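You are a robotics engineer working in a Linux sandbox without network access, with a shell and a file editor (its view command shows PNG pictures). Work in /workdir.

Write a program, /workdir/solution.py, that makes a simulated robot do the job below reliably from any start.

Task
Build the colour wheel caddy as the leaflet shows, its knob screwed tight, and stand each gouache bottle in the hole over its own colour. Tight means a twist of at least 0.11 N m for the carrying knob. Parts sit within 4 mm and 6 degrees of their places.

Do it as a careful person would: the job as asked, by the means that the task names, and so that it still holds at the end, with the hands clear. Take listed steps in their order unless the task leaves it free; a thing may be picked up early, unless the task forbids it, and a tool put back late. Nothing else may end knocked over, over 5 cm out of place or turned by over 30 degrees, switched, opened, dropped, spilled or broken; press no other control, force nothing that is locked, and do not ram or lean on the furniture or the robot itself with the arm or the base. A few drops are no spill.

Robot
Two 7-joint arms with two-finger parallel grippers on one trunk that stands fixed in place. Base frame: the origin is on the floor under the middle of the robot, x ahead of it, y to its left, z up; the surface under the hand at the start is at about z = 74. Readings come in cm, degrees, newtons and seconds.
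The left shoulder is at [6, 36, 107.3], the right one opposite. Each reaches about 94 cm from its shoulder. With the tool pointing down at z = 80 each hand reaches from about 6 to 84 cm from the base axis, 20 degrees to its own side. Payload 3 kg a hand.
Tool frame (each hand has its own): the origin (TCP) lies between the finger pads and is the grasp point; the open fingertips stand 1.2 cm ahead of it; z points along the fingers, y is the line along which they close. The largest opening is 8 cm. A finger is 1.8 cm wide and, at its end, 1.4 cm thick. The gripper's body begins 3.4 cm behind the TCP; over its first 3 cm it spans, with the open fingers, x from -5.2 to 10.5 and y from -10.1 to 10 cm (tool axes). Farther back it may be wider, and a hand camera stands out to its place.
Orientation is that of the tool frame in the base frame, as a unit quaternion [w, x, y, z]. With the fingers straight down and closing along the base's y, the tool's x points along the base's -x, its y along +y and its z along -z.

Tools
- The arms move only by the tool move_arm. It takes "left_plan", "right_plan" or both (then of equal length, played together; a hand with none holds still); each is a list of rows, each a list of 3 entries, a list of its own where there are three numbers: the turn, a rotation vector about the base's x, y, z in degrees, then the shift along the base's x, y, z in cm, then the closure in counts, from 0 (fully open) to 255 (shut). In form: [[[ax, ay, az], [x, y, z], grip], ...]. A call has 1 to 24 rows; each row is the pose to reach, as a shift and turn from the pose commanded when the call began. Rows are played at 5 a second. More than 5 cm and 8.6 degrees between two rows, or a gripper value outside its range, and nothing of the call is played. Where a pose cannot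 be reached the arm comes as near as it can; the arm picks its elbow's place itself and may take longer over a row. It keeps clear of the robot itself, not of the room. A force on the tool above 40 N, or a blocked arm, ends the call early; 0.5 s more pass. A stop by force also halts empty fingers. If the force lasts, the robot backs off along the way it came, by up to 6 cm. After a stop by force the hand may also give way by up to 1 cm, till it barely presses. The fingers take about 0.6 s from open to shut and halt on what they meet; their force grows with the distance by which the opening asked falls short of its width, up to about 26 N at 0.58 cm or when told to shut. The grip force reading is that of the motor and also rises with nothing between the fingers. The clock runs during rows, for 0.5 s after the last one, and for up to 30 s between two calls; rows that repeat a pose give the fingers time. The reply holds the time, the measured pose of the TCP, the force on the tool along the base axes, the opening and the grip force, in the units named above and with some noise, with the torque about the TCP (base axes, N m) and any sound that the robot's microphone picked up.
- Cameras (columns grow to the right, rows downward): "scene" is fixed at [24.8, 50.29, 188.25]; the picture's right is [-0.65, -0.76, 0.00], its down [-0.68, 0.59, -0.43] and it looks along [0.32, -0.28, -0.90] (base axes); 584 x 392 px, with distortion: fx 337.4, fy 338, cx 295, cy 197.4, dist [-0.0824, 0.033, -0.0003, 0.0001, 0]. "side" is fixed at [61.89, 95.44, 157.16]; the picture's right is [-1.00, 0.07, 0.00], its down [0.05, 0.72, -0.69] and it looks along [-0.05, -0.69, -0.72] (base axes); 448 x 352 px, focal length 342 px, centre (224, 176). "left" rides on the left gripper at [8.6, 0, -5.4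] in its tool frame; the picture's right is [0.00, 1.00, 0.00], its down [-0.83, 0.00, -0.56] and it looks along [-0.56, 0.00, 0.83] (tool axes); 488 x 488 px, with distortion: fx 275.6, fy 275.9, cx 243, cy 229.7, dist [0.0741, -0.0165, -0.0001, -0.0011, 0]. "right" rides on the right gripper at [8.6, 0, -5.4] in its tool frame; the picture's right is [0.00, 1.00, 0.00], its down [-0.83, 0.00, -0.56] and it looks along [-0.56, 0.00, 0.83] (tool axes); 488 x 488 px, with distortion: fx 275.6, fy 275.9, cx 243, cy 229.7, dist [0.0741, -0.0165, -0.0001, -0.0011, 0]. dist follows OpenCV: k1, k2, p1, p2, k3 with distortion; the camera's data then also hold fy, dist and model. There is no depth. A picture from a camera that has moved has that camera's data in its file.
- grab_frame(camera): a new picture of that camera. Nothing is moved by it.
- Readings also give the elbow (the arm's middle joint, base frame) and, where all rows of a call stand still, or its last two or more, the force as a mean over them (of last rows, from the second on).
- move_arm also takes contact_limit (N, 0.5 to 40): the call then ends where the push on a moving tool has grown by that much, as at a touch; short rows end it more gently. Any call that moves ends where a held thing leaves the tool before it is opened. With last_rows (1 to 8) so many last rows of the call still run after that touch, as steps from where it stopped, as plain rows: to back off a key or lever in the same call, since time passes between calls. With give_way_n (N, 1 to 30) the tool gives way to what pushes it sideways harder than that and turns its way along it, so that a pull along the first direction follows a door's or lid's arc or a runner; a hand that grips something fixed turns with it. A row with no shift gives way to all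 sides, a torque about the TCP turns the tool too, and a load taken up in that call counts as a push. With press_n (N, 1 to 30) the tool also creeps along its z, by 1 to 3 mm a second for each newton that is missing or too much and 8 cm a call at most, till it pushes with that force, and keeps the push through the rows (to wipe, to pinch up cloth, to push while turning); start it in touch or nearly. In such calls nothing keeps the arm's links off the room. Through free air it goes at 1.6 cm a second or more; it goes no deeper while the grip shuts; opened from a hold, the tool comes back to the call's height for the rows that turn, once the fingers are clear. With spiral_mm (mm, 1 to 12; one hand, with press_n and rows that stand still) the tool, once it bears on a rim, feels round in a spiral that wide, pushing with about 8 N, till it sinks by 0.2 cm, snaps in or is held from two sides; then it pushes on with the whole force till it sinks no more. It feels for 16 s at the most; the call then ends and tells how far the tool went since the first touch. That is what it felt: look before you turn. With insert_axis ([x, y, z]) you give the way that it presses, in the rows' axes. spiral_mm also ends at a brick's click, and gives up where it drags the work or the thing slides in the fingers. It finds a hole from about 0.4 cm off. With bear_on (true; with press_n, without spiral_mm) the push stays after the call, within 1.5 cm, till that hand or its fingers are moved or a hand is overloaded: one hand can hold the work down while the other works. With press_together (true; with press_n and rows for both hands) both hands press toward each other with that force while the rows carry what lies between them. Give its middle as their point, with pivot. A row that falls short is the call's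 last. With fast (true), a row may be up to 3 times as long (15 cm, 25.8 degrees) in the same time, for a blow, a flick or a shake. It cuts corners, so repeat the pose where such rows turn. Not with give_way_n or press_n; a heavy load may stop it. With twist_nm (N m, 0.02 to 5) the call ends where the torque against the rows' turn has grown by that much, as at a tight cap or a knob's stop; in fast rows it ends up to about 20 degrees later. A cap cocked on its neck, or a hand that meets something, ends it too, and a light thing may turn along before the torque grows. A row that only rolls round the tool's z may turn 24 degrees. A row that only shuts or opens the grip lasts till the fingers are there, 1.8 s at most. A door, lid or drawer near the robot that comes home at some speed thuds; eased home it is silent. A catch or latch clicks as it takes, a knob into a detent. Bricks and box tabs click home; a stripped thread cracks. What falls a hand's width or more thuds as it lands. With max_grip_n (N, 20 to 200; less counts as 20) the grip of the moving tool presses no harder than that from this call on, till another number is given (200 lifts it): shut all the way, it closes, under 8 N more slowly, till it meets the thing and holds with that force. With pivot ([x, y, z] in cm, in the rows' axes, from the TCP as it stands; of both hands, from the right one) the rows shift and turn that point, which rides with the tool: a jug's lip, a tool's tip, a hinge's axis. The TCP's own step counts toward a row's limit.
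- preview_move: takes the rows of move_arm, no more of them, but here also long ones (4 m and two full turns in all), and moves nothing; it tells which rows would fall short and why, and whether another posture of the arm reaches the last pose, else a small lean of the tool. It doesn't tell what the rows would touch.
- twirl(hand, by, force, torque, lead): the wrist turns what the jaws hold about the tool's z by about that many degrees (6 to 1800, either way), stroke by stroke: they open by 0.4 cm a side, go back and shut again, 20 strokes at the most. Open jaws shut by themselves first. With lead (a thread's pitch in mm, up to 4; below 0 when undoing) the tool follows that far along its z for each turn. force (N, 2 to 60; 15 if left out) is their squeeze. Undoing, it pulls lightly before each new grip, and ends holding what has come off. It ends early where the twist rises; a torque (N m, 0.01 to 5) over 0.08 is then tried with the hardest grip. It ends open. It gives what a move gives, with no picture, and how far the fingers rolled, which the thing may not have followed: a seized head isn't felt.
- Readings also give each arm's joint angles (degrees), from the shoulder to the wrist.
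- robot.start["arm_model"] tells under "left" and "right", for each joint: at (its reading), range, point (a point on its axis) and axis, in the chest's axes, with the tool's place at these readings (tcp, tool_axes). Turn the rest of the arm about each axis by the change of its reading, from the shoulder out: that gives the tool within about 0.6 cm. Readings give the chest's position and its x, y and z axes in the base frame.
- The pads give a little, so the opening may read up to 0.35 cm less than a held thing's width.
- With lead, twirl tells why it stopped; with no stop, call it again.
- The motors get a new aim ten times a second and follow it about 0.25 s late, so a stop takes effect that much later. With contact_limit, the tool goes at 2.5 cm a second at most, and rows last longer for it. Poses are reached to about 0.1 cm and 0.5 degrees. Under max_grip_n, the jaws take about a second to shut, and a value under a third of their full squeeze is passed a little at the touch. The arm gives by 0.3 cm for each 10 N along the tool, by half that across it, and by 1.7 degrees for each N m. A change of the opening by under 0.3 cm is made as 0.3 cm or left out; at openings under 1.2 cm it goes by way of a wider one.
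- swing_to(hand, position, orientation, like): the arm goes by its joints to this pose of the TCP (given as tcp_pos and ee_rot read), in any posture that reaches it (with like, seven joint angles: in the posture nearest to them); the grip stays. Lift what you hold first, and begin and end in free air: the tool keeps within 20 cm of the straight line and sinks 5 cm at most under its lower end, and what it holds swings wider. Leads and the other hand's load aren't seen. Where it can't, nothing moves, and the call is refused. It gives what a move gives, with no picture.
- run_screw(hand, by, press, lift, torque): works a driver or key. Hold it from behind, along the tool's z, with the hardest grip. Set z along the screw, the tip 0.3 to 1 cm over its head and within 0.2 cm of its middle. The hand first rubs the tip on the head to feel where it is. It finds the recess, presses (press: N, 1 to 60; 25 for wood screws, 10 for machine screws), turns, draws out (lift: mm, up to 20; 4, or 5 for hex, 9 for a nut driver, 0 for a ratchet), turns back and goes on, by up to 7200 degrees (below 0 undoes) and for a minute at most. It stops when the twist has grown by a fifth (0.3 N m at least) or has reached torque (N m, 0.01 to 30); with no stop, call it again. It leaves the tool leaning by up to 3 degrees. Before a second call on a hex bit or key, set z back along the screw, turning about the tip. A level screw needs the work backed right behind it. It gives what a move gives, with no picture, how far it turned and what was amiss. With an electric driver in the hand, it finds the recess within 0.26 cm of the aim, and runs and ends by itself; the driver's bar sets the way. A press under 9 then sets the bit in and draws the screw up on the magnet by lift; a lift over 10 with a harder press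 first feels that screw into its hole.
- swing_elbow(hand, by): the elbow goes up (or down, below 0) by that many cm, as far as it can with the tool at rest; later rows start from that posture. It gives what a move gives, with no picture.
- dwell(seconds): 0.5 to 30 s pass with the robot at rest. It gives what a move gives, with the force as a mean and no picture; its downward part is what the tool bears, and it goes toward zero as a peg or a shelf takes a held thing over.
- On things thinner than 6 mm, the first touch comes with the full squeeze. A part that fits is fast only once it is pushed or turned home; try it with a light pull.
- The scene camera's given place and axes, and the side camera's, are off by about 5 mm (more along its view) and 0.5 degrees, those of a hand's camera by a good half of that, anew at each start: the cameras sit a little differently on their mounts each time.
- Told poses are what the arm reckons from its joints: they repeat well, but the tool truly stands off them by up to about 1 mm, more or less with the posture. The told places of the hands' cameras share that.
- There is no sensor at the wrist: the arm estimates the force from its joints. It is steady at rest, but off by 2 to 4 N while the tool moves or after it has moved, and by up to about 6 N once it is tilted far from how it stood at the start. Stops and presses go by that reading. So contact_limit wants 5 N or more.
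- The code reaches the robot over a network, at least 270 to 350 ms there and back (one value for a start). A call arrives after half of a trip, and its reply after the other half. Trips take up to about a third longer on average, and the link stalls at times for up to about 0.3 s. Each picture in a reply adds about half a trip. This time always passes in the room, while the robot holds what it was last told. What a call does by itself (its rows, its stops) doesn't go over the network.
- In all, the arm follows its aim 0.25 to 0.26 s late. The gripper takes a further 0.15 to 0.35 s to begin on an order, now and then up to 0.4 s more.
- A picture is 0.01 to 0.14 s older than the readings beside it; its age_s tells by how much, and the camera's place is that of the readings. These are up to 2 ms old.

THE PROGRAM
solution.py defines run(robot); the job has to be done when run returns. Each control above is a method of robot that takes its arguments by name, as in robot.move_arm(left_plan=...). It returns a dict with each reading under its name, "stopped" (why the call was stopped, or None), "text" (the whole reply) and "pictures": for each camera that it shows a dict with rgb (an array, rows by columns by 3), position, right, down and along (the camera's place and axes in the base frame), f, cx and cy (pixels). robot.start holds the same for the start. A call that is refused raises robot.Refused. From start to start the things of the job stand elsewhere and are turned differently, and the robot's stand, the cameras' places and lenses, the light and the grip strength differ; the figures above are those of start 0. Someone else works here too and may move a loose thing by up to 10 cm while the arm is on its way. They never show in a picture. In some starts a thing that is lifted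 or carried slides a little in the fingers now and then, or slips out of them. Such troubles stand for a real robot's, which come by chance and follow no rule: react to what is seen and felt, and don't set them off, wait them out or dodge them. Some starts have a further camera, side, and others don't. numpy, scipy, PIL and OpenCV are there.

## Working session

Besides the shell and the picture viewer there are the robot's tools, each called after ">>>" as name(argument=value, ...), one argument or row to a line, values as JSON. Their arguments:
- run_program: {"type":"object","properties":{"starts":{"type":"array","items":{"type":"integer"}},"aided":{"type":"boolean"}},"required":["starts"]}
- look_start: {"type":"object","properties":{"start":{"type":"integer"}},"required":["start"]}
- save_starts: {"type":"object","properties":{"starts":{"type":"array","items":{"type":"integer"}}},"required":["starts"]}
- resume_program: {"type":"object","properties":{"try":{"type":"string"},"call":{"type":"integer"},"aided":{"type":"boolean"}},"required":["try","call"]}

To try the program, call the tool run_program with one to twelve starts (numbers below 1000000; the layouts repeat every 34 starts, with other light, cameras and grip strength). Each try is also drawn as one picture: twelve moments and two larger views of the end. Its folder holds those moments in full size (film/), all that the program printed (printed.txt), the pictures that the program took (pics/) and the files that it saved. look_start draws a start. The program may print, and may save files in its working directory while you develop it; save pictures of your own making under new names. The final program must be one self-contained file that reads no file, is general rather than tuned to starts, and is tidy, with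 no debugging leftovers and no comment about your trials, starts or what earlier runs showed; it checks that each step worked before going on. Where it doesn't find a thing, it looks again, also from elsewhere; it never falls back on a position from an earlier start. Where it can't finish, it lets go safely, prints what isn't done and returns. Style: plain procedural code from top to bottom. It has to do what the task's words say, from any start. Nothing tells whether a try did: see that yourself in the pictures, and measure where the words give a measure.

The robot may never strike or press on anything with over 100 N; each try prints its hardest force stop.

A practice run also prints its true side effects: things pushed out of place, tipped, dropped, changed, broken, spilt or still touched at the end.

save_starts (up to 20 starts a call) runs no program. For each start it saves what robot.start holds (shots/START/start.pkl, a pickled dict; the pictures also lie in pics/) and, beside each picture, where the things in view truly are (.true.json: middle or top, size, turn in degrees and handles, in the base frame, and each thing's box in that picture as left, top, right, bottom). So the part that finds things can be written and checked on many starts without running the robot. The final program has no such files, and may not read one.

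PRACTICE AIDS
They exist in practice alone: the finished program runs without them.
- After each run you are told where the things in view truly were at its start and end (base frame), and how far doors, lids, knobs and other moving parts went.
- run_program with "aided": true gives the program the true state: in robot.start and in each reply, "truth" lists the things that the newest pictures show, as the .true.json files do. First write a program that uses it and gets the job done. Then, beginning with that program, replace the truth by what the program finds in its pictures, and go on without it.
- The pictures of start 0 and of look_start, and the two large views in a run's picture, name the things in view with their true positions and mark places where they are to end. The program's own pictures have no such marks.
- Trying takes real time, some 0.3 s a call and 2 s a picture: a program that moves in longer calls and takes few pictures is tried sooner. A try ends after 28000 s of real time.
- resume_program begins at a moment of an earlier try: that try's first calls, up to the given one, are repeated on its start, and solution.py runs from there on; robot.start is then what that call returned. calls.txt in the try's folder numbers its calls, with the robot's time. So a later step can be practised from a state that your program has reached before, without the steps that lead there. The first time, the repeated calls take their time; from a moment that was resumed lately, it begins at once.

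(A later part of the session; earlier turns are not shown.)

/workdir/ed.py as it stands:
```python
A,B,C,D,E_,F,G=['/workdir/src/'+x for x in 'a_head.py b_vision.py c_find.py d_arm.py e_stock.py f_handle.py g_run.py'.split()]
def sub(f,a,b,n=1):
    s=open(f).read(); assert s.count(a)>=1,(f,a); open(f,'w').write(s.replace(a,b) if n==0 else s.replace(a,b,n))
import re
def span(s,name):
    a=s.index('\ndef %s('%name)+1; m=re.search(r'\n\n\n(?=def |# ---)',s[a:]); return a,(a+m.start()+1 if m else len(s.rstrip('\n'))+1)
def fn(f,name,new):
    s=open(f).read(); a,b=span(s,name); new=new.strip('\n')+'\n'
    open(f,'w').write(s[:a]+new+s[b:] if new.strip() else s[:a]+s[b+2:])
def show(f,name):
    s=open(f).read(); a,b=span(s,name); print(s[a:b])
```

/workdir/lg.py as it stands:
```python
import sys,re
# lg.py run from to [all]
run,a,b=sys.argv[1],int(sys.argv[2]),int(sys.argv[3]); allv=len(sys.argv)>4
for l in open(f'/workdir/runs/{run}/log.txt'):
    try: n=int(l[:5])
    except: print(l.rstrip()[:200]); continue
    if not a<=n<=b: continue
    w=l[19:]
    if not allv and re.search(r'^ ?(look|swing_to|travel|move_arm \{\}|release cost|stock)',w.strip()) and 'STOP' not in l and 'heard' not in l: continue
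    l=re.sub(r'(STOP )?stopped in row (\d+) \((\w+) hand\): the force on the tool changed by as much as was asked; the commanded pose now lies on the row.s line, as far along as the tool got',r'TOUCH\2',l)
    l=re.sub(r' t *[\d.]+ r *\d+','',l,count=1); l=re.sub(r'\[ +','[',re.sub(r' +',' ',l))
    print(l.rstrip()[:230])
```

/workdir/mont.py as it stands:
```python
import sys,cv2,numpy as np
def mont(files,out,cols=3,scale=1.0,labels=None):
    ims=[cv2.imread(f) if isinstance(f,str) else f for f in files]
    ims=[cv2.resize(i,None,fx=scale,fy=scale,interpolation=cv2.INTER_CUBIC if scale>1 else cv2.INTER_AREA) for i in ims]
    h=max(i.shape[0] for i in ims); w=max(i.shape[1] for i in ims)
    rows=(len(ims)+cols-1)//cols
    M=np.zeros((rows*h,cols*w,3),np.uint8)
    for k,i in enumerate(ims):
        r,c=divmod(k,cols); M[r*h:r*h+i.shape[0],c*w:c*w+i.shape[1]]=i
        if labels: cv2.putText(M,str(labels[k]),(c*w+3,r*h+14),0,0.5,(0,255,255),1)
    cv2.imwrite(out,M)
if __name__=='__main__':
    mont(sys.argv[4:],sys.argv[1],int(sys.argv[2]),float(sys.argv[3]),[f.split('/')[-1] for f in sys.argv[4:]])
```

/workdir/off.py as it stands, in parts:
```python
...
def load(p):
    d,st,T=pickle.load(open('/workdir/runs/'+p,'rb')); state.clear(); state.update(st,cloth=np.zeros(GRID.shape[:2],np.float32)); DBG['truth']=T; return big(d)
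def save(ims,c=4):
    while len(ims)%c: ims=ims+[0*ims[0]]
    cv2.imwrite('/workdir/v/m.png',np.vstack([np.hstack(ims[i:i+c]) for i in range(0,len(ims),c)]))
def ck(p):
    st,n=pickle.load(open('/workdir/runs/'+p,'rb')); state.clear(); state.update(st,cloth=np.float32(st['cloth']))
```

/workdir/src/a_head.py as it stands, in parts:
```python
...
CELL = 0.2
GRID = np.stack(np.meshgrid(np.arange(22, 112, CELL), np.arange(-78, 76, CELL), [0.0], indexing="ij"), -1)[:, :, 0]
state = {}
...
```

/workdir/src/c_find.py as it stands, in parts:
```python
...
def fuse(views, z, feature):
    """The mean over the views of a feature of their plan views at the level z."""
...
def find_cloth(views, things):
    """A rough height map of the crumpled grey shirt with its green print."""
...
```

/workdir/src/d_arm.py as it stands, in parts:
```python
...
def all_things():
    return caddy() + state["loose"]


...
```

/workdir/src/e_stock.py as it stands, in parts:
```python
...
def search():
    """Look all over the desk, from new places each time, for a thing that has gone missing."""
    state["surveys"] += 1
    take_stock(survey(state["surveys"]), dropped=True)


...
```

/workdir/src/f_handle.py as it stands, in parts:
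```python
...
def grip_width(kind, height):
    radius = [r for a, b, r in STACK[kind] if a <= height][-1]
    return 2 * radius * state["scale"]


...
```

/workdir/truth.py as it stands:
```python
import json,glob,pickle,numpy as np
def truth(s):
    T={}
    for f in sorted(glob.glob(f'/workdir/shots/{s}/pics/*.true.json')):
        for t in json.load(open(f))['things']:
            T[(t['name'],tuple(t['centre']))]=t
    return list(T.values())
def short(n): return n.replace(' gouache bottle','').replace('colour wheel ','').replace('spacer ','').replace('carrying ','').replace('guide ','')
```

View /workdir/runs/026_start10/film.png

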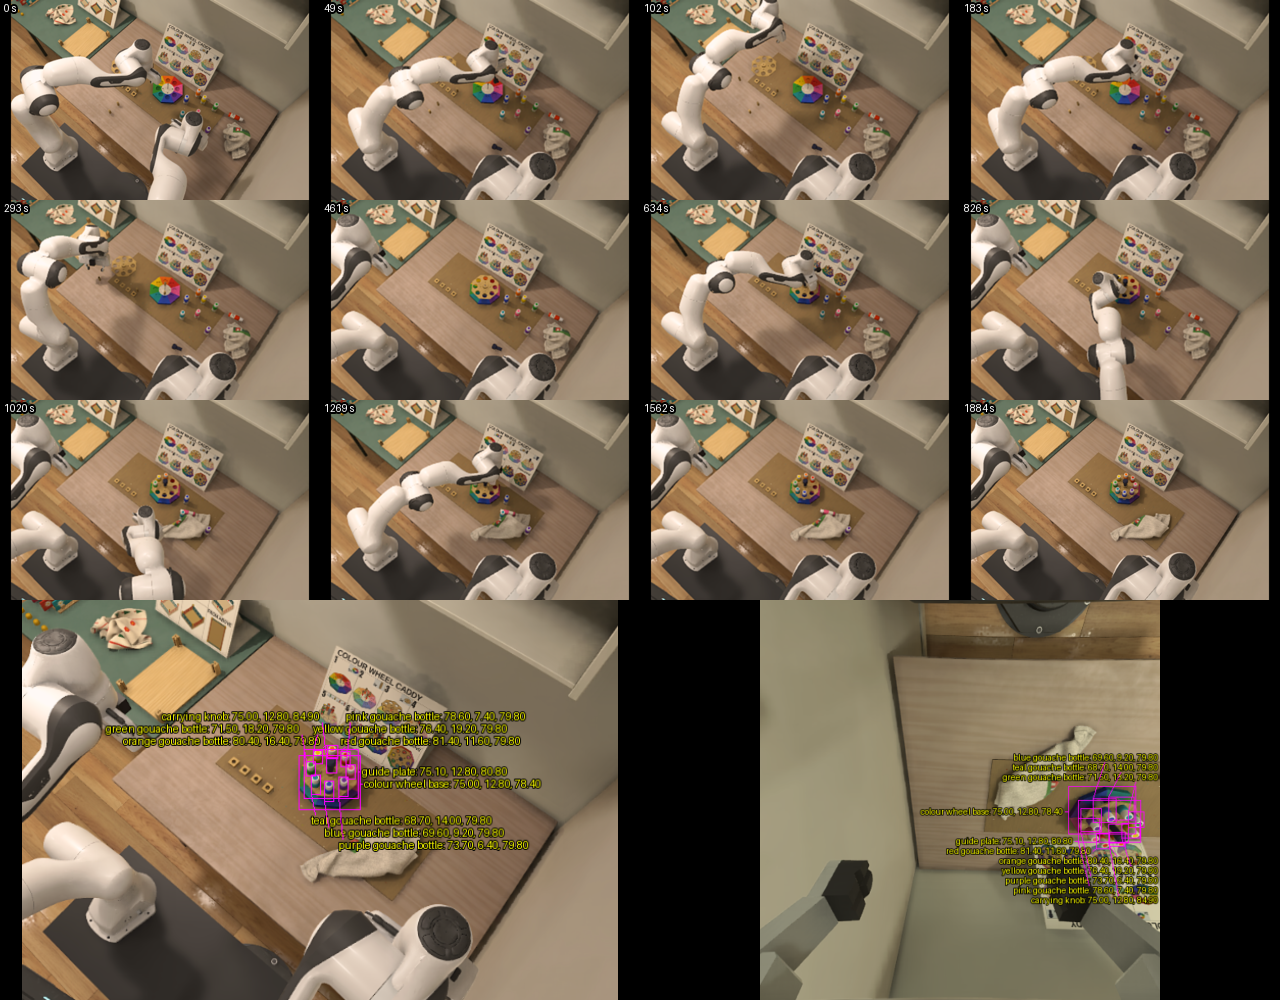

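```bash
cd /workdir && python3 lg.py 026_start10 515 570 all | cut -c1-220; ls runs/026_start10/film runs/026_start10/pics | head -30; cat pm.py
```

```text
 515 look left
 516 move_arm {} l [80.44, 16.42, 95.23] F [1.9, -1.2, -0.6] w 3.36
 517 look left
 517 plate [-0.03 -0.02 0.01] 0.20 score 0.81 222
 517 base [-0.04 0.01 0.01] 0.01 score 0.95 39 TRUE[colour e[0.05 0.06 0.04] tilt 0.0/0]
 517 seated? orange [-0.01 -0.02 -0.01] tilt 0.7 score 0.77 142 TRUE[orange e[0.04 0. 0.08] tilt 0.7/0]
 517 CHECKPOINT ['orange']
 517 travel left [30. 38. 134.] level 13.5 detour 0 room 2.8 q [-5. -49. -0. 120. 0. 109. -5.]
 518 swing_to {'hand': 'left'}
 519 move_arm {}
 519 travel right [86.59 -32.51 91.7 ] level 13.5 detour 0 room 2.8 q [5. 58. -0. 53. -12. 65. 69.]
 520 swing_to {'hand': 'right'} r [86.62, -32.52, 91.7] F [0.1, 0.1, 0.0] w 7.98
 521 look right
 521 travel right [85.4 -36.95 91.7 ] level 13.5 detour 0 room 2.8 q [-2. 50. 0. 69. 8. 52. -36.]
 522 swing_to {'hand': 'right'} r [85.4, -36.99, 91.68] F [-0.1, 0.9, -0.8] w 7.98
 523 look right
 523 travel right [84.82 -33.36 88.38] level 13.5 detour 0 room 2.8 q [3. 52. -0. 69. -7. 51. -143.]
 524 swing_to {'hand': 'right'} r [84.78, -33.4, 88.36] F [-1.0, 0.6, -0.5] w 7.98
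 525 look right
 525 follow bottle red [88.25 -35.33 74.62] moved [0.03 -0. -0.11] tilt 89.3 score 0.71 TRUE[red e[0.05 0.07 -0.18] tilt 89.3/90]
 525 PLAN roll aside bottle red [88.25 -35.33 74.7 ] {'cost': (-12.52413855999499), 'hand': 'right', 'P': ([90.27, -33.32, 75.5 ]), 'shift': ([-5.18, -1.13, -0. ]), 'bite': (2.1306246634897263)} [0.33 0.07 -0.94]
 525 travel right [90.27 -33.32 79.5 ] level 13.5 detour 0 room 2.8 q [1. 60. 0. 59. 6. 41. -195.]
 526 swing_to {'hand': 'right'} r [90.24, -33.31, 88.02] F [-0.1, 1.0, -0.4] w 7.98
 527 move_arm {} r [90.32, -33.4, 79.59] F [0.6, 0.5, -0.5] w 7.98
 528 move_arm {} r [90.27, -33.39, 79.53] F [0.61, 0.68, -1.04] w 1.87
 529 move_arm {'contact_limit': 6} r [90.31, -33.3, 75.47] F [-0.6, 1.0, -0.4] w 1.87
 530 move_arm {'contact_limit': 18} r [85.15, -34.35, 75.53] F [-0.4, 1.9, -1.2] w 1.87
 531 move_arm {} r [85.09, -34.37, 80.41] F [0.1, 0.9, -1.3] w 1.87
 531 CHECKPOINT ['orange']
 532 move_arm {} r [85.11, -34.37, 80.41] F [0.05, 0.92, -1.38] w 8.0
 532 travel right [83.64 -37.36 89.79] level 13.5 detour 0 room 2.8 q [-1. 54. -0. 60. 0. 65. 59.]
 533 move_arm {} r [85.06, -34.38, 88.13] F [0.4, 0.8, 0.0] w 8.0
 534 swing_to {'hand': 'right'} r [83.6, -37.38, 89.79] F [-1.1, 0.3, 0.1] w 8.0
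 535 look right
 535 travel right [83.64 -35.38 89.79] level 13.5 detour 0 room 2.8 q [0. 54. -0. 60. 0. 65. -60.]
 536 swing_to {'hand': 'right'} r [83.68, -35.42, 89.81] F [-1.4, 0.3, -0.1] w 8.0
 537 look right
 537 travel right [81.93 -36.37 89.79] level 13.5 detour 0 room 2.8 q [-0. 50. -0. 69. 0. 62. -180.]
 538 swing_to {'hand': 'right'} r [81.99, -36.39, 89.82] F [0.4, 0.1, -0.1] w 8.0
 539 look right
 539 follow bottle red [83.71 -36.29 74.68] moved [0.64 0.09 -0.02] tilt 89.4 score 0.63 TRUE[red e[0.01 0.01 -0.12] tilt 89.4/90]
 539 PLAN bottle red [83.71 -36.29 74.7 ] tilt 90 right ((1.3, -90, 0.5, 2.0), (0)) cost 14.9 None [41.23 0. 74.7 ] 90.0
 539 travel right [82.8 -32.88 84.41] level 13.5 detour 0 room 2.8 q [2. 54. -0. 65. 0. 62. 77.]
 540 swing_to {'hand': 'right'} r [82.79, -32.92, 87.69] F [-0.5, -0.5, 0.5] w 8.0
 541 move_arm {} r [82.81, -32.91, 84.46] F [-0.5, 1.2, 0.6] w 8.0
 542 look right
 542 follow bottle red [83.79 -36.62 74.4 ] moved [0.08 -0.33 -0.3 ] tilt 90.1 score 0.65 TRUE[red e[0.09 -0.32 -0.4 ] tilt 90.1/90]
 543 move_arm {} r [82.88, -33.14, 78.17] F [-0.6, -0.3, 1.1] w 5.0
 544 look right
 544 follow bottle red [83.66 -36.38 74.76] moved [-0.13 0.24 0.36] tilt 90.8 score 0.61 TRUE[red e[-0.04 -0.08 -0.04] tilt 90.8/90]
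 545 move_arm {'contact_limit': 9} r [82.79, -33.02, 75.18] F [-0.7, -0.5, 0.6] w 5.0
 546 look right
 546 at grip [-0.01 0.02 0.07] 0.61 TRUE[red e[-0.05 -0.06 -0.03] tilt 90.9/90] tcp err [0.03 -0.05 -0.02]
 547 move_arm {} r [82.79, -33.02, 75.19] F [-0.68, -0.44, 0.62] w 2.92
 548 look right
 549 move_arm {} r [82.71, -33.01, 76.35] F [-0.8, -0.3, -1.1] w 2.92
 550 move_arm {} r [80.78, -25.28, 77.46] F [-1.1, 0.0, -0.6] w 2.92
 551 move_arm {} r [80.78, -25.3, 79.36] F [-1.1, -0.5, -1.0] w 2.92
 552 move_arm {} r [80.77, -25.29, 83.38] F [-1.0, 0.2, -2.2] w 2.92
 553 look right
 553 hold bottle same 0.94 TRUE[red e[-0.04 -0.03 -0.08] tilt 90.0/90]
 553 release cost 0.26
 553 travel right [42.57 0. 80.27] level 13.5 detour 0 room 2.8 q [45. 11. -0. 135. -1. 34. 45.]
 554 move_arm {} r [80.79, -25.26, 88.8] F [-1.2, 0.3, -2.1] w 2.92
 555 swing_to {'hand': 'right'} r [42.51, 0.05, 88.78] F [-1.6, -0.6, -0.2] w 2.83
 556 move_arm {} r [42.65, -0.01, 80.2] F [-1.2, -0.1, -0.2] w 2.83
 557 look right
 557 hold bottle same 0.86 TRUE[red e[-0.01 -0.04 -0.05] tilt 89.7/90]
 558 move_arm {'contact_limit': 7} r [42.56, -0.11, 78.34] F [-0.8, -0.2, 0.0] w 2.83
 559 look right
 559 hold bottle same 0.98 TRUE[red e[0.01 -0.03 -0. ] tilt 89.7/90]
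 560 move_arm {'contact_limit': 7} r [42.6, 0.08, 75.99] F [-1.2, -0.8, -0.7] w 2.83
 561 move_arm {'contact_limit': 6} r [42.59, 0.06, 75.39] F [-1.1, -0.1, 1.4] w 2.83 TOUCH10
 562 move_arm {'contact_limit': 6} r [42.51, 0.08, 75.36] F [-1.6, -0.7, 2.2] w 2.83 TOUCH5
 562 touch down [-0.06 0.08 0.09]
 563 move_arm {} r [42.52, 0.09, 75.36] F [-1.47, -0.37, 0.85] w 3.82
 564 move_arm {} r [42.49, 0.06, 77.78] F [-0.8, -1.5, -0.4] w 3.82
 565 move_arm {} r [42.45, 0.01, 82.32] F [-1.1, 0.0, -0.5] w 3.82
 566 look right
 566 follow bottle red [46.06 -0.03 74.89] moved [0.06 -0.03 0.19] tilt 87.1 score 0.69 TRUE[red e[0.16 -0.03 -0.21] tilt 87.1/87]
 566 CHECKPOINT ['orange']
 566 PLAN bottle red [46.06 -0.03 74.7 ] tilt 90 right ((5.9, 75, 0.5, 2.0), (180)) cost 6.1 None [48. -8. 73.19] 0.0
 567 move_arm {} r [42.47, 0.04, 82.32] F [-1.13, 0.0, -0.29] w 7.98
 567 travel right [46.92 -0.03 84.41] level 13.5 detour 0 room 2.8 q [39. 21. 0. 119. 12. 53. -150.]
 568 move_arm {} r [42.47, 0.02, 87.84] F [-0.9, -1.0, -0.2] w 7.98
 569 swing_to {'hand': 'right'} r [46.91, -0.05, 87.96] F [-1.5, 0.1, 0.6] w 7.98
 570 move_arm {} r [46.92, 0.0, 84.37] F [-1.6, 0.1, 1.5] w 7.98
runs/026_start10/film:
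00_0s.png
01_49s.png
02_102s.png
03_183s.png
04_293s.png
05_461s.png
06_634s.png
07_826s.png
08_1020s.png
09_1269s.png
10_1562s.png
11_1884s.png

runs/026_start10/pics:
000_left.json
000_left.png
000_right.json
000_right.png
000_scene.json
000_scene.png
000_side.json
000_side.png
003_left.json
003_left.png
006_left.json
006_left.png
009_left.json
009_left.png
011_left.json
import sys,cv2,numpy as np,glob,os
# pm.py run x0 y0 x1 y1 zoom calls...
run=sys.argv[1]; x0,y0,x1,y1=map(int,sys.argv[2:6]); z=float(sys.argv[6]); ims=[]
looks=[int(l[:5]) for l in open(f'/workdir/runs/{run}/log.txt') if ' look ' in l]
pics=sorted(glob.glob(f'/workdir/runs/{run}/pics/*.png'),key=lambda f:int(os.path.basename(f).split('_')[0]))[-len(looks):]
for n in sys.argv[7:]:
    k=int(np.argmin(np.abs(np.array(looks)-int(n))))
    im=cv2.resize(cv2.imread(pics[k])[y0:y1,x0:x1],None,fx=z,fy=z,interpolation=cv2.INTER_CUBIC); cv2.putText(im,str(looks[k]),(3,14),0,.5,(255,255,255)); ims.append(im)
c=min(len(ims),max(1,1300//ims[0].shape[1]))
while len(ims)%c: ims.append(0*ims[0])
cv2.imwrite('/workdir/v/m.png',np.vstack([np.hstack(ims[i:i+c]) for i in range(0,len(ims),c)]))
```

```bash
cd /workdir && python3 pm.py 026_start10 0 0 488 488 0.88 525 539 544 548 553 557
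```

```text
(no output)
```

View /workdir/v/m.png

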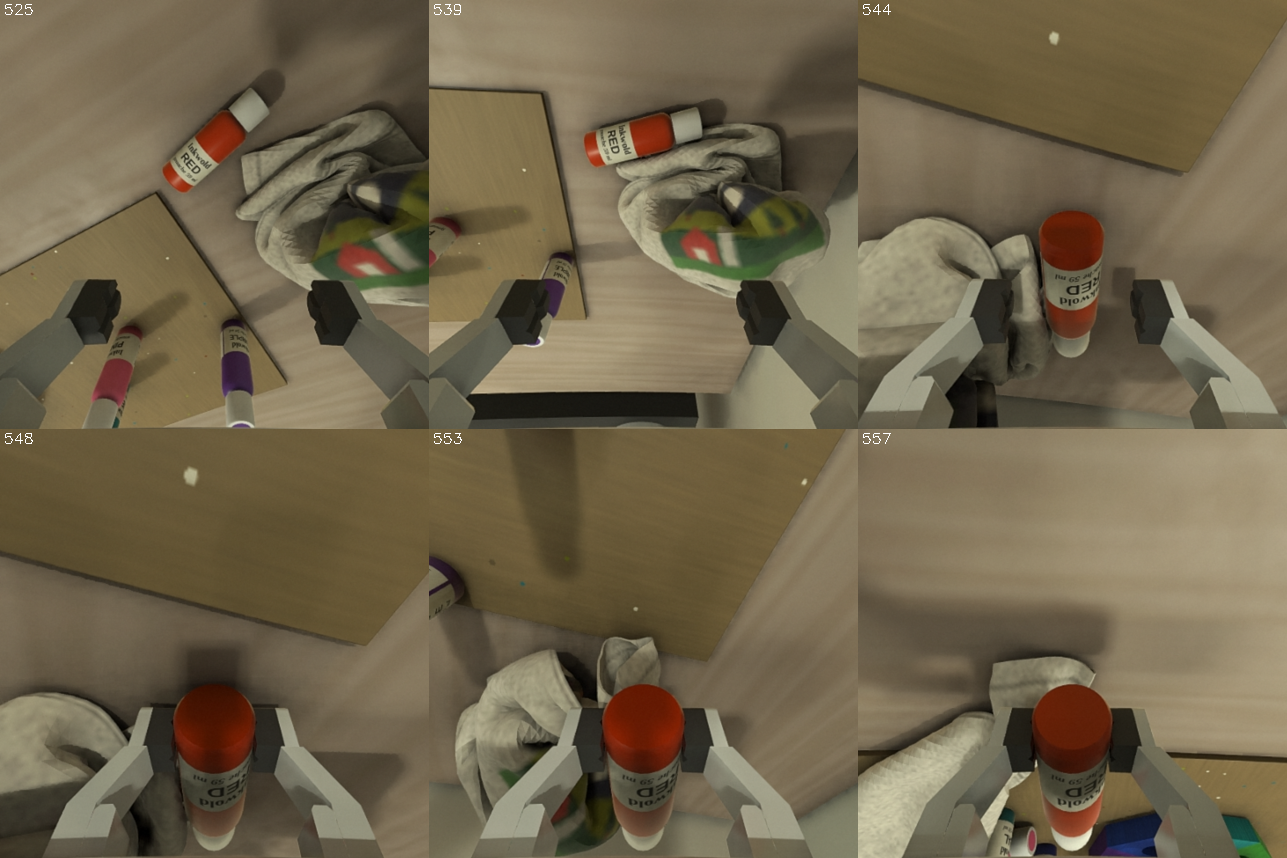

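```bash
cd /workdir && python3 -c "
from ed import *
show(C,'find_cloth')
show(C,'on_grid') if 'def on_grid' in open(C).read() else show(B,'on_grid')
"; grep -n "^def " src/b_vision.py src/c_find.py | cut -d: -f3 | tr '\n' ' '; cat off.py why.py
```

```text
def find_cloth(views, things):
    """A rough height map of the crumpled grey shirt with its green print."""
    def crumpled(image, view):
        e, grey = edges(image), ramp(hue_of(image, view["hand"])[1], 0.24, 0.14)
        return np.float32((blur(np.abs(e), 1) - np.abs(blur(e, 1))) * np.maximum(grey, likeness(image, view["hand"], "green")))

    field = blur(fuse(views, state["desk"] + 2.5, crumpled), 0.4) * np.isfinite(free_floor(desk_floor(), things, 0.3))
    disc = cv2.getStructuringElement(cv2.MORPH_ELLIPSE, (13, 13))
    mask = cv2.morphologyEx(np.uint8(field > max(0.42 * blur(field, 3).max(), 0.04)), cv2.MORPH_OPEN, disc)
    count, labels, stats, _ = cv2.connectedComponentsWithStats(mask)
    heap = np.zeros_like(mask)
    if count > 1 and stats[1:, cv2.CC_STAT_AREA].max() * CELL ** 2 > 40:
        cells = np.argwhere(labels == 1 + stats[1:, cv2.CC_STAT_AREA].argmax())[:, ::-1]
        cv2.fillConvexPoly(heap, cv2.convexHull(np.int32(cells)), 1)
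    state["cloth"] = np.float32(state["desk"] + np.minimum(1.2 * CELL * cv2.distanceTransform(heap, cv2.DIST_L2, 5), 10))

def on_grid(field, points):
    return sample(field, (points[..., :2] - GRID[0, 0, :2])[..., ::-1] / CELL)

def make_view(picture, hand, width) def camera(view, eye=None) def project(view, points, eye=None) def sample(image, uv, how=cv2.INTER_LINEAR) def open_part(view) def sees(view, points, solids=()) def circle(centre, radius, count) def line(a, b, count) def octagon(apothem, z) def faces(kind, points, eye) def outline(kind, eye) def find_edges(view, points, tangents, reach, eye=None) def visible_outline(thing, view, solids) def fit(thing, views, shift, twist, reaches, solids=(), scale=0, mount=0) def plan_view(view, z, cells) def window(centre, reach) def view_window(view) def fuse(views, z, feature) def edges(image, view=None) def blur(field, width) def hue_of(rgb, hand) def ramp(x, lo, hi) def likeness(rgb, hand, paint) def respond(field, points, weights) def edge_response(field, points, tangents) def paint_field(views, z, paint) def ring_response(views, floor, height, radii) def patch(x0, x1, y0, y1) def peaks(response, yaws, count, apart, floor=0.0) def nearest_views(views, point, count) def best_fit(seeds, views, *how, **more) def seen_colours(views, points, solids=()) def mean_likeness(colours, paint) def find_base(views) def calibrate(hand, views, base, first) def find_furniture(views) def on_grid(field, points) def ground(points) def leaflet_distance(points) def desk_floor() def free_floor(floor, things, gap) def find_cloth(views, things) def refine(seed, views, things, slack=0.6) def polish(thing, views, things) def side_colours(thing, views, things, lo, hi) def find_plate(views, things, floor) def find_standing_bottles(views, things, floor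) def find_lying_bottle(views, things, floor, paint) def find_knob(views, things, floor) def find_pillars(views, things, floor) def bottle_hue(bottle, views, things) import glob,pickle,sys,time
import numpy as np, cv2
from mont import mont
from truth import short
np.set_printoptions(precision=2,suppress=True,linewidth=170)
for f in sorted(glob.glob('/workdir/src/*.py')): exec(compile(open(f).read(),f,'exec'))
exec(open('/workdir/dbg.py').read())
def note(*a,**k):
    if LOUD[0]: print(*a)
LOUD=[0]
def dump(*a): pass
def fresh():
    state.clear(); state.update(scale=0.97,eye={h:np.zeros(6) for h in HANDS},calibrated={h:False for h in HANDS})
def old(s):
    D=pickle.load(open(f'/workdir/runs/008_start{s}/views.pkl','rb')); fresh()
    return {k:make_view(v,v['hand'],v['width']) for k,v in D['V'].items()},D['truth']
def bgr(v): return np.clip(v['image'],0,255).astype(np.uint8)[:,:,::-1].copy()
def overlay(things,v,z=2,solids=(),crop=None):
    im=cv2.resize(bgr(v),None,fx=z,fy=z,interpolation=cv2.INTER_CUBIC); U=[]
    for t in things:
        p,_=visible_outline(t,v,solids)
        for u in project(v,point_on(t,p)): cv2.circle(im,tuple(np.round(u*z+(z-1)/2).astype(int)),1,(255,0,255),-1)
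    if crop:
        u=(project(v,middle(things[0]))*z).astype(int); im=cv2.copyMakeBorder(im,crop,crop,crop,crop,0); u=np.clip(u,0,488*z); im=im[u[1]:u[1]+2*crop,u[0]:u[0]+2*crop]
    return im
def tget(T,n): return [t for t in T if n in t['name']]
def oldcal(s):
    V,T=old(s); c=pickle.load(open('/workdir/cal.pkl','rb'))[s]
    state.update(eye=c['eye'],scale=c['scale'],calibrated={h:True for h in HANDS}); return V,T,c['base']
def rect(v,t,w=3,lo=-1,hi=11,res=50):
    a=t['R'][:,2]; n=unit(np.cross(a,camera(v)[0]-middle(t))); s=state['scale']
    Z,X=np.meshgrid(np.arange(hi*res,lo*res,-1)/res,np.arange(-w*res,w*res)/res,indexing='ij')
    im=np.clip(sample(v['image'],project(v,t['c']+s*(Z[...,None]*a+X[...,None]*n)),cv2.INTER_CUBIC),0,255).astype(np.uint8)[:,:,::-1].copy()
    for z in range(lo,hi+1):
        y=int((hi-z)*res); cv2.line(im,(0,y),(25,y),(0,255,255),1); cv2.line(im,(2*w*res-25,y),(2*w*res,y),(0,255,255),1); cv2.putText(im,str(z),(27,y+4),0,.4,(0,255,255))
    for x in np.arange(-w,w,.5): cv2.line(im,(int((x+w)*res),0),(int((x+w)*res),12),(0,255,255),1)
    return im
def axes_for(a): return turn_onto(UP,unit(a)) if angle_between(a,UP)<179 else turn([180,0,0])
def start_state():
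    state.update(desk=74.0,white={h:np.array([215.,195,170]) for h in HANDS})
def boot(V):
    start_state(); vs=[v for k,v in V.items() if k!='up']
    b=find_base(vs)
    for h in HANDS: b=calibrate(h,[v for v in vs if v['hand']==h],b,h=='left')
    state['desk']=b['c'][2]-2.2*state['scale']-.6
    vs=[v for k,v in V.items() if k[0] in 'LR']
    find_furniture(vs); return vs,b
def err(t,T):
    c=[x for x in T if t['kind'] in x['name']]; m=middle(t)+(.5*UP if t['kind']=='plate' else 0)
    x=min(c,key=lambda x:norm(m-x['centre'])); e=m-x['centre']
    return '%s e%s tilt %.0f/%d sc %.2f'%(short(x['name']),e,tilt(t),x['tilt'],t['score']) if norm(e)<2 else 'FALSE %s tilt %.0f sc %.2f'%(m,tilt(t),t['score'])
def allthings(s):
    V,T=old(s); vs,b=boot(V); th=[b]; th+=find_plate(vs,th); th+=find_standing_bottles(vs,th)
    for t in tget(T,'bottle'):
        if t['tilt']>5: th+=find_lying_bottle(vs,th,t['name'].split()[0])
    th+=find_knob(vs,th); th+=find_pillars(vs,th)[:4]
    return V,T,vs,th

def big(v):
    if isinstance(v,dict) and 'image' in v: return dict(v,image=np.float32(v['image']))
    return type(v)(big(x) for x in v) if isinstance(v,(list,tuple)) else v
def load(p):
    d,st,T=pickle.load(open('/workdir/runs/'+p,'rb')); state.clear(); state.update(st,cloth=np.zeros(GRID.shape[:2],np.float32)); DBG['truth']=T; return big(d)
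def save(ims,c=4):
    while len(ims)%c: ims=ims+[0*ims[0]]
    cv2.imwrite('/workdir/v/m.png',np.vstack([np.hstack(ims[i:i+c]) for i in range(0,len(ims),c)]))
def ck(p):
    st,n=pickle.load(open('/workdir/runs/'+p,'rb')); state.clear(); state.update(st,cloth=np.float32(st['cloth']))
from off import *
import collections
def why(hand,thing,holds,things,rise):
    P,R=tool_poses(thing,holds); out=collections.Counter(); rows=[]
    for k,(g,s) in enumerate(holds):
        if not((R[k,2,2]<-.2)&(abs(R[k,2,1])<.55)): continue
        pts,room=hand_points(grip_width(thing['kind'],g[0])+g[3])
        cl=room_distance(hand,placed(P[k:k+1],R[k:k+1],pts),things)[0]-room
        rows.append((k,cl.min(),pts[cl.argmin()]))
    ks=[r[0] for r in rows]
    q,re=inverse(hand,P[ks],R[ks]); q2,re2=inverse(hand,P[ks]+rise*UP,R[ks],q)
    li=room_distance(hand,link_points(hand,q),things)-LINK_RADIUS
    res=[]
    for i,(k,c,p) in enumerate(rows):
        out[('hand' if c<0 else '')+(' reach' if not re[i] else ' rise' if not re2[i] else '')+(' link' if li[i].min()<0 and re[i] else '')]+=1
        res.append(dict(hold=holds[k],clear=round(c,2),pt=p,reach=re[i],rise=re2[i],link=round(li[i].min(),2),lk=li[i].argmin(),q=q[i].round(),q2=q2[i].round()))
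    print(hand,dict(out)); return res
```

```bash
cd /workdir && python3 -c "
from ed import *
for n in 'plan_view window view_window fuse edges hue_of likeness'.split(): show(B,n)
for n in 'desk_floor free_floor ground'.split(): show(C,n)
"; ls runs/*/d_survey* | awk -F/ '{print $2}' | tr '\n' ' '; ls shots | tr '\n' ' '; ls runs | grep 008 | wc -l; df -h . | tail -1
```

```text
010_start7 022_start0 022_start16 022_start19 022_start28 023_start0 023_start11 023_start16 023_start19 023_start20 023_start26 023_start28 023_start33 025_start1 025_start10 025_start19 025_start2 025_start20 025_start26 025_start28 025_start3 025_start33 025_start4 025_start8 025_start9 026_start10 026_start12 026_start19 026_start20 026_start28 026_start33 026_start5 026_start6 026_start8 026_start9 0 1 10 11 12 13 14 15 16 17 18 19 2 20 21 22 23 24 25 26 27 28 29 3 30 31 32 33 4 5 6 7 8 9 6
/dev/vda        252G  8.2G   73G  11% /Traceback (most recent call last):
  File "<string>", line 3, in <module>
    for n in 'plan_view window view_window fuse edges hue_of likeness'.split(): show(B,n)
                                                                                ~~~~^^^^^
  File "/workdir/ed.py", line 11, in show
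    s=open(f).read(); a,b=span(s,name); print(s[a:b])
                          ~~~~^^^^^^^^
  File "/workdir/ed.py", line 6, in span
    a=s.index('\ndef %s('%name)+1; m=re.search(r'\n\n\n(?=def |# ---)',s[a:]); return a,(a+m.start()+1 if m else len(s.rstrip('\n'))+1)
      ~~~~~~~^^^^^^^^^^^^^^^^^^
ValueError: substring not found
```

```bash
cd /workdir && cat > sh.py <<'E'
import sys
from ed import *
for n in sys.argv[1:]:
    for f in (A,B,C,D,E_,F,G):
        if '\ndef %s('%n in open(f).read(): show(f,n)
E
python3 sh.py plan_view window view_window fuse edges hue_of likeness desk_floor free_floor ground
```

```text
def plan_view(view, z, cells):
    """A picture as it falls on the level z within a window of the grid, and the trust in each cell."""
    points = GRID[cells][2::5, 2::5] + z * UP
    size = GRID[cells].shape[1::-1]
    uv = cv2.resize(project(view, points).astype(np.float32), size)
    steep = cv2.resize(np.maximum(unit(camera(view)[0] - points)[..., 2], 0).astype(np.float32), size)
    shown = cv2.erode(sample(open_part(view), uv), np.ones((3, 3))) > 0.99
    return sample(view["image"], uv), shown * steep ** 3

def window(centre, reach):
    lo = np.clip((centre[:2] - reach - GRID[0, 0, :2]) / CELL, 0, np.array(GRID.shape[:2]) - 10).astype(int) // 5 * 5
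    hi = np.minimum(lo + int(2 * reach / CELL) // 5 * 5, np.array(GRID.shape[:2]) // 5 * 5)
    return slice(lo[0], hi[0]), slice(lo[1], hi[1])

def view_window(view):
    origin, axes = camera(view)
    return window(origin + 10 * unit(flat(axes[2])), 36)

def fuse(views, z, feature):
    """The mean over the views of a feature of their plan views at the level z."""
    total, trust = None, np.full(GRID.shape[:2], 0.05, np.float32)
    for view in views:
        cells = view_window(view)
        image, weight = plan_view(view, z, cells)
        value = feature(image, view)
        if total is None:
            total = np.zeros(GRID.shape[:2] + value.shape[2:], value.dtype)
        total[cells] += (value.T * weight.T).T
        trust[cells] += weight
    return (total.T / trust.T).T

def edges(image, view=None):
    """Edge strength from 0 to 1, with twice the angle of the edge's normal as its phase."""
    image = cv2.GaussianBlur(image, (0, 0), 0.6)
    g = (cv2.Sobel(image, -1, 0, 1) + 1j * cv2.Sobel(image, -1, 1, 0)) / 8
    square = g[..., 0] ** 2 + g[..., 1] ** 2 + g[..., 2] ** 2
    return (square / (np.abs(square) + 50)).astype(np.complex64)

def hue_of(rgb, hand):
    """Hue, saturation and value, with the camera's colour cast taken out."""
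    balanced = (rgb / state["white"][hand]).astype(np.float32)
    return np.moveaxis(cv2.cvtColor(balanced.reshape(len(rgb), -1, 3), cv2.COLOR_RGB2HSV).reshape(rgb.shape), -1, 0)

def likeness(rgb, hand, paint):
    """From 0 to 1, how much pixels look like a paint, the white of a label or the knob's navy."""
    hue, saturation, value = hue_of(rgb, hand)
    if paint == "white":
        return ramp(saturation, 0.4, 0.25)
    if paint == "wood":
        return ramp(np.abs(wrap(hue - 34)), 24, 16) * ramp(saturation, 0.18, 0.28) * ramp(saturation, 0.9, 0.8)
    if paint == "navy":
        return ramp(value, 0.55, 0.4) * ramp(np.abs(wrap(hue - 245)), 75, 45) * ramp(saturation, 0.66, 0.56)
    off = np.abs(wrap(hue - HUE[paint]))
    if HUE[paint] < 60:
        return ramp(off, 18, 10) * ramp(saturation, 0.58, 0.72)
    return ramp(off, 28, 16) * ramp(saturation, 0.3, 0.45)

def desk_floor():
    """The height of the desk or the board in each cell; a floor is infinite where nothing can lie."""
    across = (GRID - state["board"]["c"]) @ state["board"]["R"][:, 1]
    inside = (across > state["desk ends"][0] + 1) & (across < state["desk ends"][1] - 1)
    return np.where(inside & (leaflet_distance(GRID + (state["desk"] + 1) * UP) > 0.6), ground(GRID), np.inf)

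def free_floor(floor, things, gap):
    """What the known things leave free of a floor."""
    points, free = GRID[::2, ::2], np.ones(GRID[::2, ::2].shape[:2], np.uint8)
    for foot, axis, height, radius, _ in solids_of(things):
        level = (foot + axis * height / 2)[2]
        if level > floor.min():
            free &= cylinder_distance(points + level * UP, foot, axis, height, radius) > gap
    return np.where(cv2.resize(free, GRID.shape[1::-1], interpolation=cv2.INTER_NEAREST), floor, np.inf)

def ground(points):
    """The height of the desk or the board under some points."""
    local = np.abs((points - state["board"]["c"]) @ state["board"]["R"])
    return state["desk"] + BOARD_THICK * (local[..., :2] < state["scale"] * np.array(BOARD_HALF)).all(-1)
```

```bash
cd /workdir && cat > t_cloth.py <<'E'
from off import *
runs='023_start0 025_start1 025_start2 025_start3 025_start4 026_start5 026_start6 026_start8 026_start9 026_start10 023_start11 026_start12 023_start16 026_start19 026_start20 025_start26 026_start28 026_start33'.split()
ims=[]
for r in runs:
    f=glob.glob(f'/workdir/runs/{r}/d_survey*')[0]
    V=load(f[len('/workdir/runs/'):])
    find_cloth(V,all_things())
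    c=GRID[np.unravel_index(state['cloth'].argmax(),state['cloth'].shape)]
    im=fuse(V,state['desk']+1,lambda i,v:i)
    im=np.clip(im,0,255).astype(np.uint8)[:,:,::-1].copy()
    m=np.uint8(state['cloth']>state['desk']+.1); im[(m-cv2.erode(m,np.ones((3,3))))>0]=(255,0,255)
    im=cv2.copyMakeBorder(im,110,110,110,110,0); u=((c-GRID[0,0])/CELL).astype(int)
    im=im[u[0]:u[0]+220,u[1]:u[1]+220][::-1,::-1].copy(); cv2.putText(im,r[9:]+' %d %d'%tuple(c[:2]),(3,14),0,.45,(255,255,255)); ims.append(im)
save(ims,6)
E
time python3 t_cloth.py
```

```text
real	0m9.722s
user	0m10.351s
sys	0m0.895s
```

View /workdir/v/m.png

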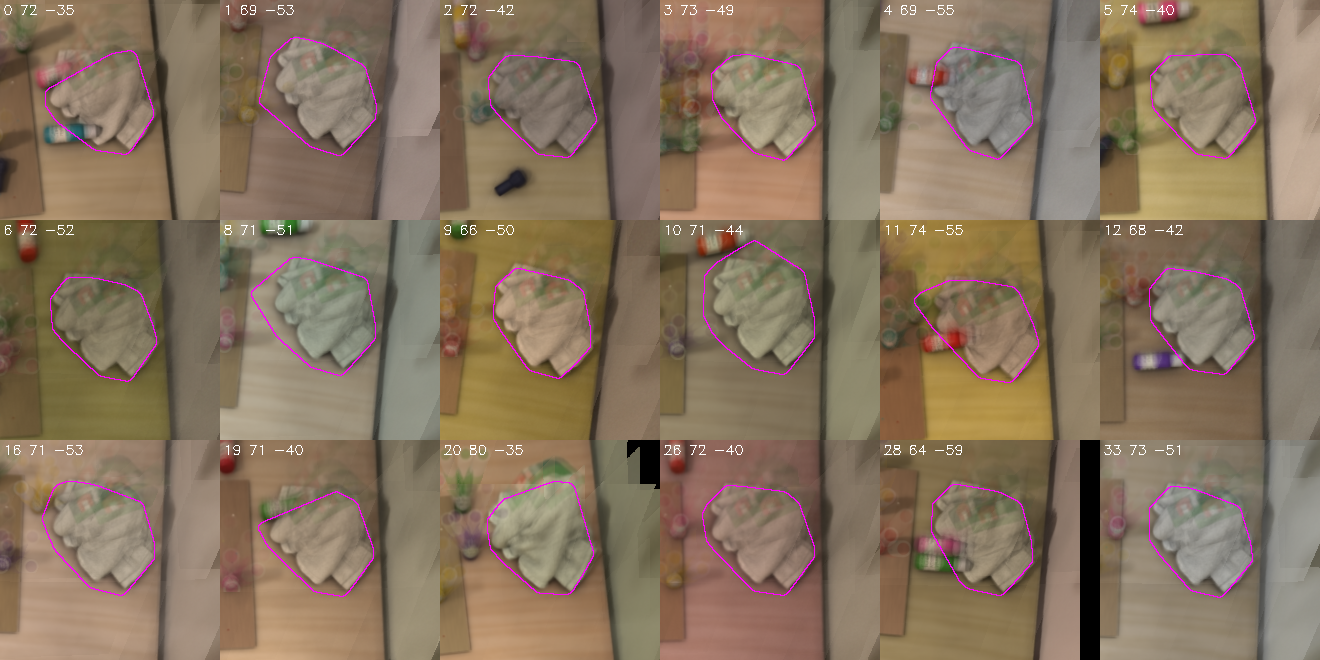

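```bash
cd /workdir && cat > t_w.py <<'E'
from off import *
import re
for d in sorted(glob.glob('runs/02[356]_*')):
    cs=sorted(glob.glob(d+'/c_*.pkl'))
    if not cs: continue
    ck(cs[-1][5:]); s=state['scale']; L=open(d+'/log.txt').read().split('\n'); out=[]
    for i,l in enumerate(L):
        if ' PLAN bottle' in l: m=re.search(r'(left|right) \(\(([0-9.]+), (-?\d+), ([0-9.]+)',l); plan=m.groups()
        elif ' PLAN ' in l: plan=None
        if 'at grip' in l and plan:
            w=float(re.search(r' w ([0-9.]+)',L[i+1]).group(1)); h=float(plan[1])
            out.append('%s%s%+.0f'%(plan[0][0],'' if h>7.2 else 'B%.1f/%s'%(h,plan[3]),100*(w-grip_width('bottle',h))))
    print(d[5:],'%.3f'%s,' '.join(out))
E
python3 t_w.py
```

```text
023_start0 0.999 l-5 l-7 l-9 r-5 l-7 l-9 rB1.3/0.5-16 lB5.9/0.5-16 rB1.3/0.5-16 rB5.9/0.5-16 l-5 rB5.9/0.5-14 r-5
023_start11 1.003 r-7 r-7 l-9 rB2.6/0.5-12 r-12 r-7 r-4 r-9 r-7 r-7
023_start16 0.934 r-0 r-0 r-7 r-0 r-0 r-0 r-0 r-0
023_start19 0.998 l-9 rB1.3/0.5-15 rB5.9/0.5-16 r-6 rB1.3/0.5-16 rB5.9/0.5-16 l-8 r-8
023_start20 0.932 
023_start26 0.942 l-7 l-9 rB1.3/0.5-17 rB5.9/0.5-17 r-7 r-7
023_start28 0.989 r-6 r-10 r-6
023_start33 0.937 
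025_start1 0.999 r-15 r-6 r-15 r-15 l-6 r-3 l-15 r-3 r-6 r-9 rB5.9/0.5-18 l-15 l-15
025_start10 0.956 
025_start19 0.999 
025_start2 0.930 r-0 r+2 r-0 r-0 rB2.6/0.5-8 rB2.6/0.5-11 rB2.6/0.5-8 rB1.3/0.5-8 lB5.9/0.5-8 l+2 l+2 r-0 r+2 l-8
025_start20 0.932 l-2 l-2 l-2 l+1 l+1 l-2 l+1
025_start26 0.942 l-7 l-7 l-7 rB1.3/0.5-17 rB5.9/0.5-17 r-7 r-9 r-7 rB1.3/0.5-17 lB2.6/0.5-17 lB5.9/0.5-17 l-7 l-7 l-7 l-7 r-15 l-7 l-15
025_start28 0.988 r-6 r-10 r-6 rB2.6/0.5-13 rB5.9/0.5-13 rB5.9/0.5-13 rB5.9/0.5-13 r-10 r-6 r-6 r-13 rB2.6/0.5-13 rB5.9/0.5-13 rB5.9/0.5-13 rB5.9/0.5-13 r-6
025_start3 1.002 r-7 r-12 r-7 l-6 r-8 r-4 r-12 r-7
025_start33 0.936 
025_start4 0.941 r-1 r-1 r+3 r+3 r-1 r+3 rB2.6/0.5-7 lB5.9/0.5-7 l-1 r-1 r-1 r-5 rB2.6/0.5-7 rB5.9/0.5-7 r-5
025_start8 0.952 r-9 r-9 rB2.6/0.5-16 rB5.9/0.5-16 r-9
025_start9 0.965 
026_start10 0.954 r-7 l-7 r-7 r-9 l-7 rB1.3/0.5-10 rB5.9/0.5-16 l-9 l-9 l-7 l-9 r-9 rB2.6/0.5-19 lB5.9/0.5-19 l-13
026_start12 0.947 l-6 r-10 l-10 r-10 l-14 l-10 r-18 r-18 rB2.6/0.5-18 rB5.9/0.5-18 r-10
026_start19 0.999 l-10 rB2.6/0.5-16 rB5.9/0.5-16 l-7 rB2.6/0.5-17 rB5.9/0.5-16 l-9 l-10 r-9 rB1.3/0.5-16 lB1.3/0.5-17 l-14 r-9 l-7 l-9 l-8 l-7
026_start20 0.932 l-2 l-2 l-2 r+45 r-2 l-9 l+1 l-2 r-2 r-2 l-9
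026_start28 0.988 r-6 r-10 r-6 rB1.3/0.5-13
026_start33 0.936 r-2 r-2 r-5 r+0 rB1.3/0.5-4 rB2.6/0.5-8 rB2.6/0.5-4 rB2.6/0.5-6 rB2.6/0.5-4 rB2.6/0.5-6 rB1.3/0.5-6
026_start5 0.994 r-6 l-6 r-6 l-6 l-6 r-10 l-10 r-8 r-10 l-13 rB1.3/0.5-16 rB5.9/0.5-16 r-14
026_start6 0.993 r-10 r-9 r-10 r-10 rB1.3/0.5-20 l-17 l-9 l-9 r-10 r-10 r-15
026_start8 0.950 r-5 r-8
026_start9 0.964 l-9 r-9 l-9 r-9 r-9 l-15 rB2.6/0.5-17 rB5.9/0.5-17 r-11 r-9 r-9 r-9 r-9
```

```bash
cd /workdir && python3 lg.py 026_start28 539 553 all | grep -v "travel\|look\|swing" | cut -c1-260;  python3 pm.py 026_start28 80 40 408 368 1.3 535 537 539
```

```text
 539 follow bottle pink [64.94 -50.59 76.21] moved [-0. -0. 0.03] tilt 79.9 score 0.61 TRUE[pink e[0.04 0.01 0.11] tilt 79.9/81]
 539 follow bottle green [61.82 -50.35 75.44] moved [0.02 -0.02 0.04] tilt 88.5 score 0.62 TRUE[green e[0.12 -0.05 0.04] tilt 88.5/90]
 539 PLAN roll aside bottle green [61.82 -50.35 75.4 ] {'cost': (-8.753961538408548), 'hand': 'right', 'P': ([61.95, -48.78, 78.2 ]), 'shift': ([-3.99, 0.33, -0. ]), 'bite': (0.08048499253033015)} [0.17 -0.01 -0.98]
 541 move_arm {} r [61.98, -48.79, 82.26] F [-0.2, 1.3, -1.3] w 7.99
 542 move_arm {} r [61.97, -48.79, 82.22] F [-0.08, 1.15, -1.34] w 1.8
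 543 move_arm {'contact_limit': 6} r [61.95, -48.82, 78.22] F [0.5, 0.6, -0.5] w 1.8 TOUCH23
 544 move_arm {'contact_limit': 18} r [57.91, -48.45, 77.82] F [0.8, 0.5, -1.4] w 1.8
 545 move_arm {} r [57.9, -48.5, 82.76] F [0.1, 1.4, -0.7] w 1.8
 545 CHECKPOINT ['yellow']
 546 move_arm {} r [57.9, -48.49, 82.75] F [0.1, 1.49, -0.5] w 7.99
 547 move_arm {} r [57.93, -48.44, 88.63] F [-0.1, -0.3, -0.9] w 7.99
 553 follow bottle green [61.8 -50.34 75.46] moved [2. -0.13 0.06] tilt 88.7 score 0.67 TRUE[green e[0.1 -0.04 0.06] tilt 88.7/90]
 553 follow bottle pink [64.94 -50.57 76.19] moved [-0.01 0.02 -0.02] tilt 80.1 score 0.61 TRUE[pink e[0.04 0.03 0.09] tilt 80.1/81]
 553 PLAN roll aside bottle green [61.8 -50.34 75.4 ] {'cost': (-8.764852914448808), 'hand': 'right', 'P': ([61.93, -48.76, 78.2 ]), 'shift': ([-3.99, 0.34, -0. ]), 'bite': (0.08048499253035857)} [0.17 -0.01 -0.98]
```

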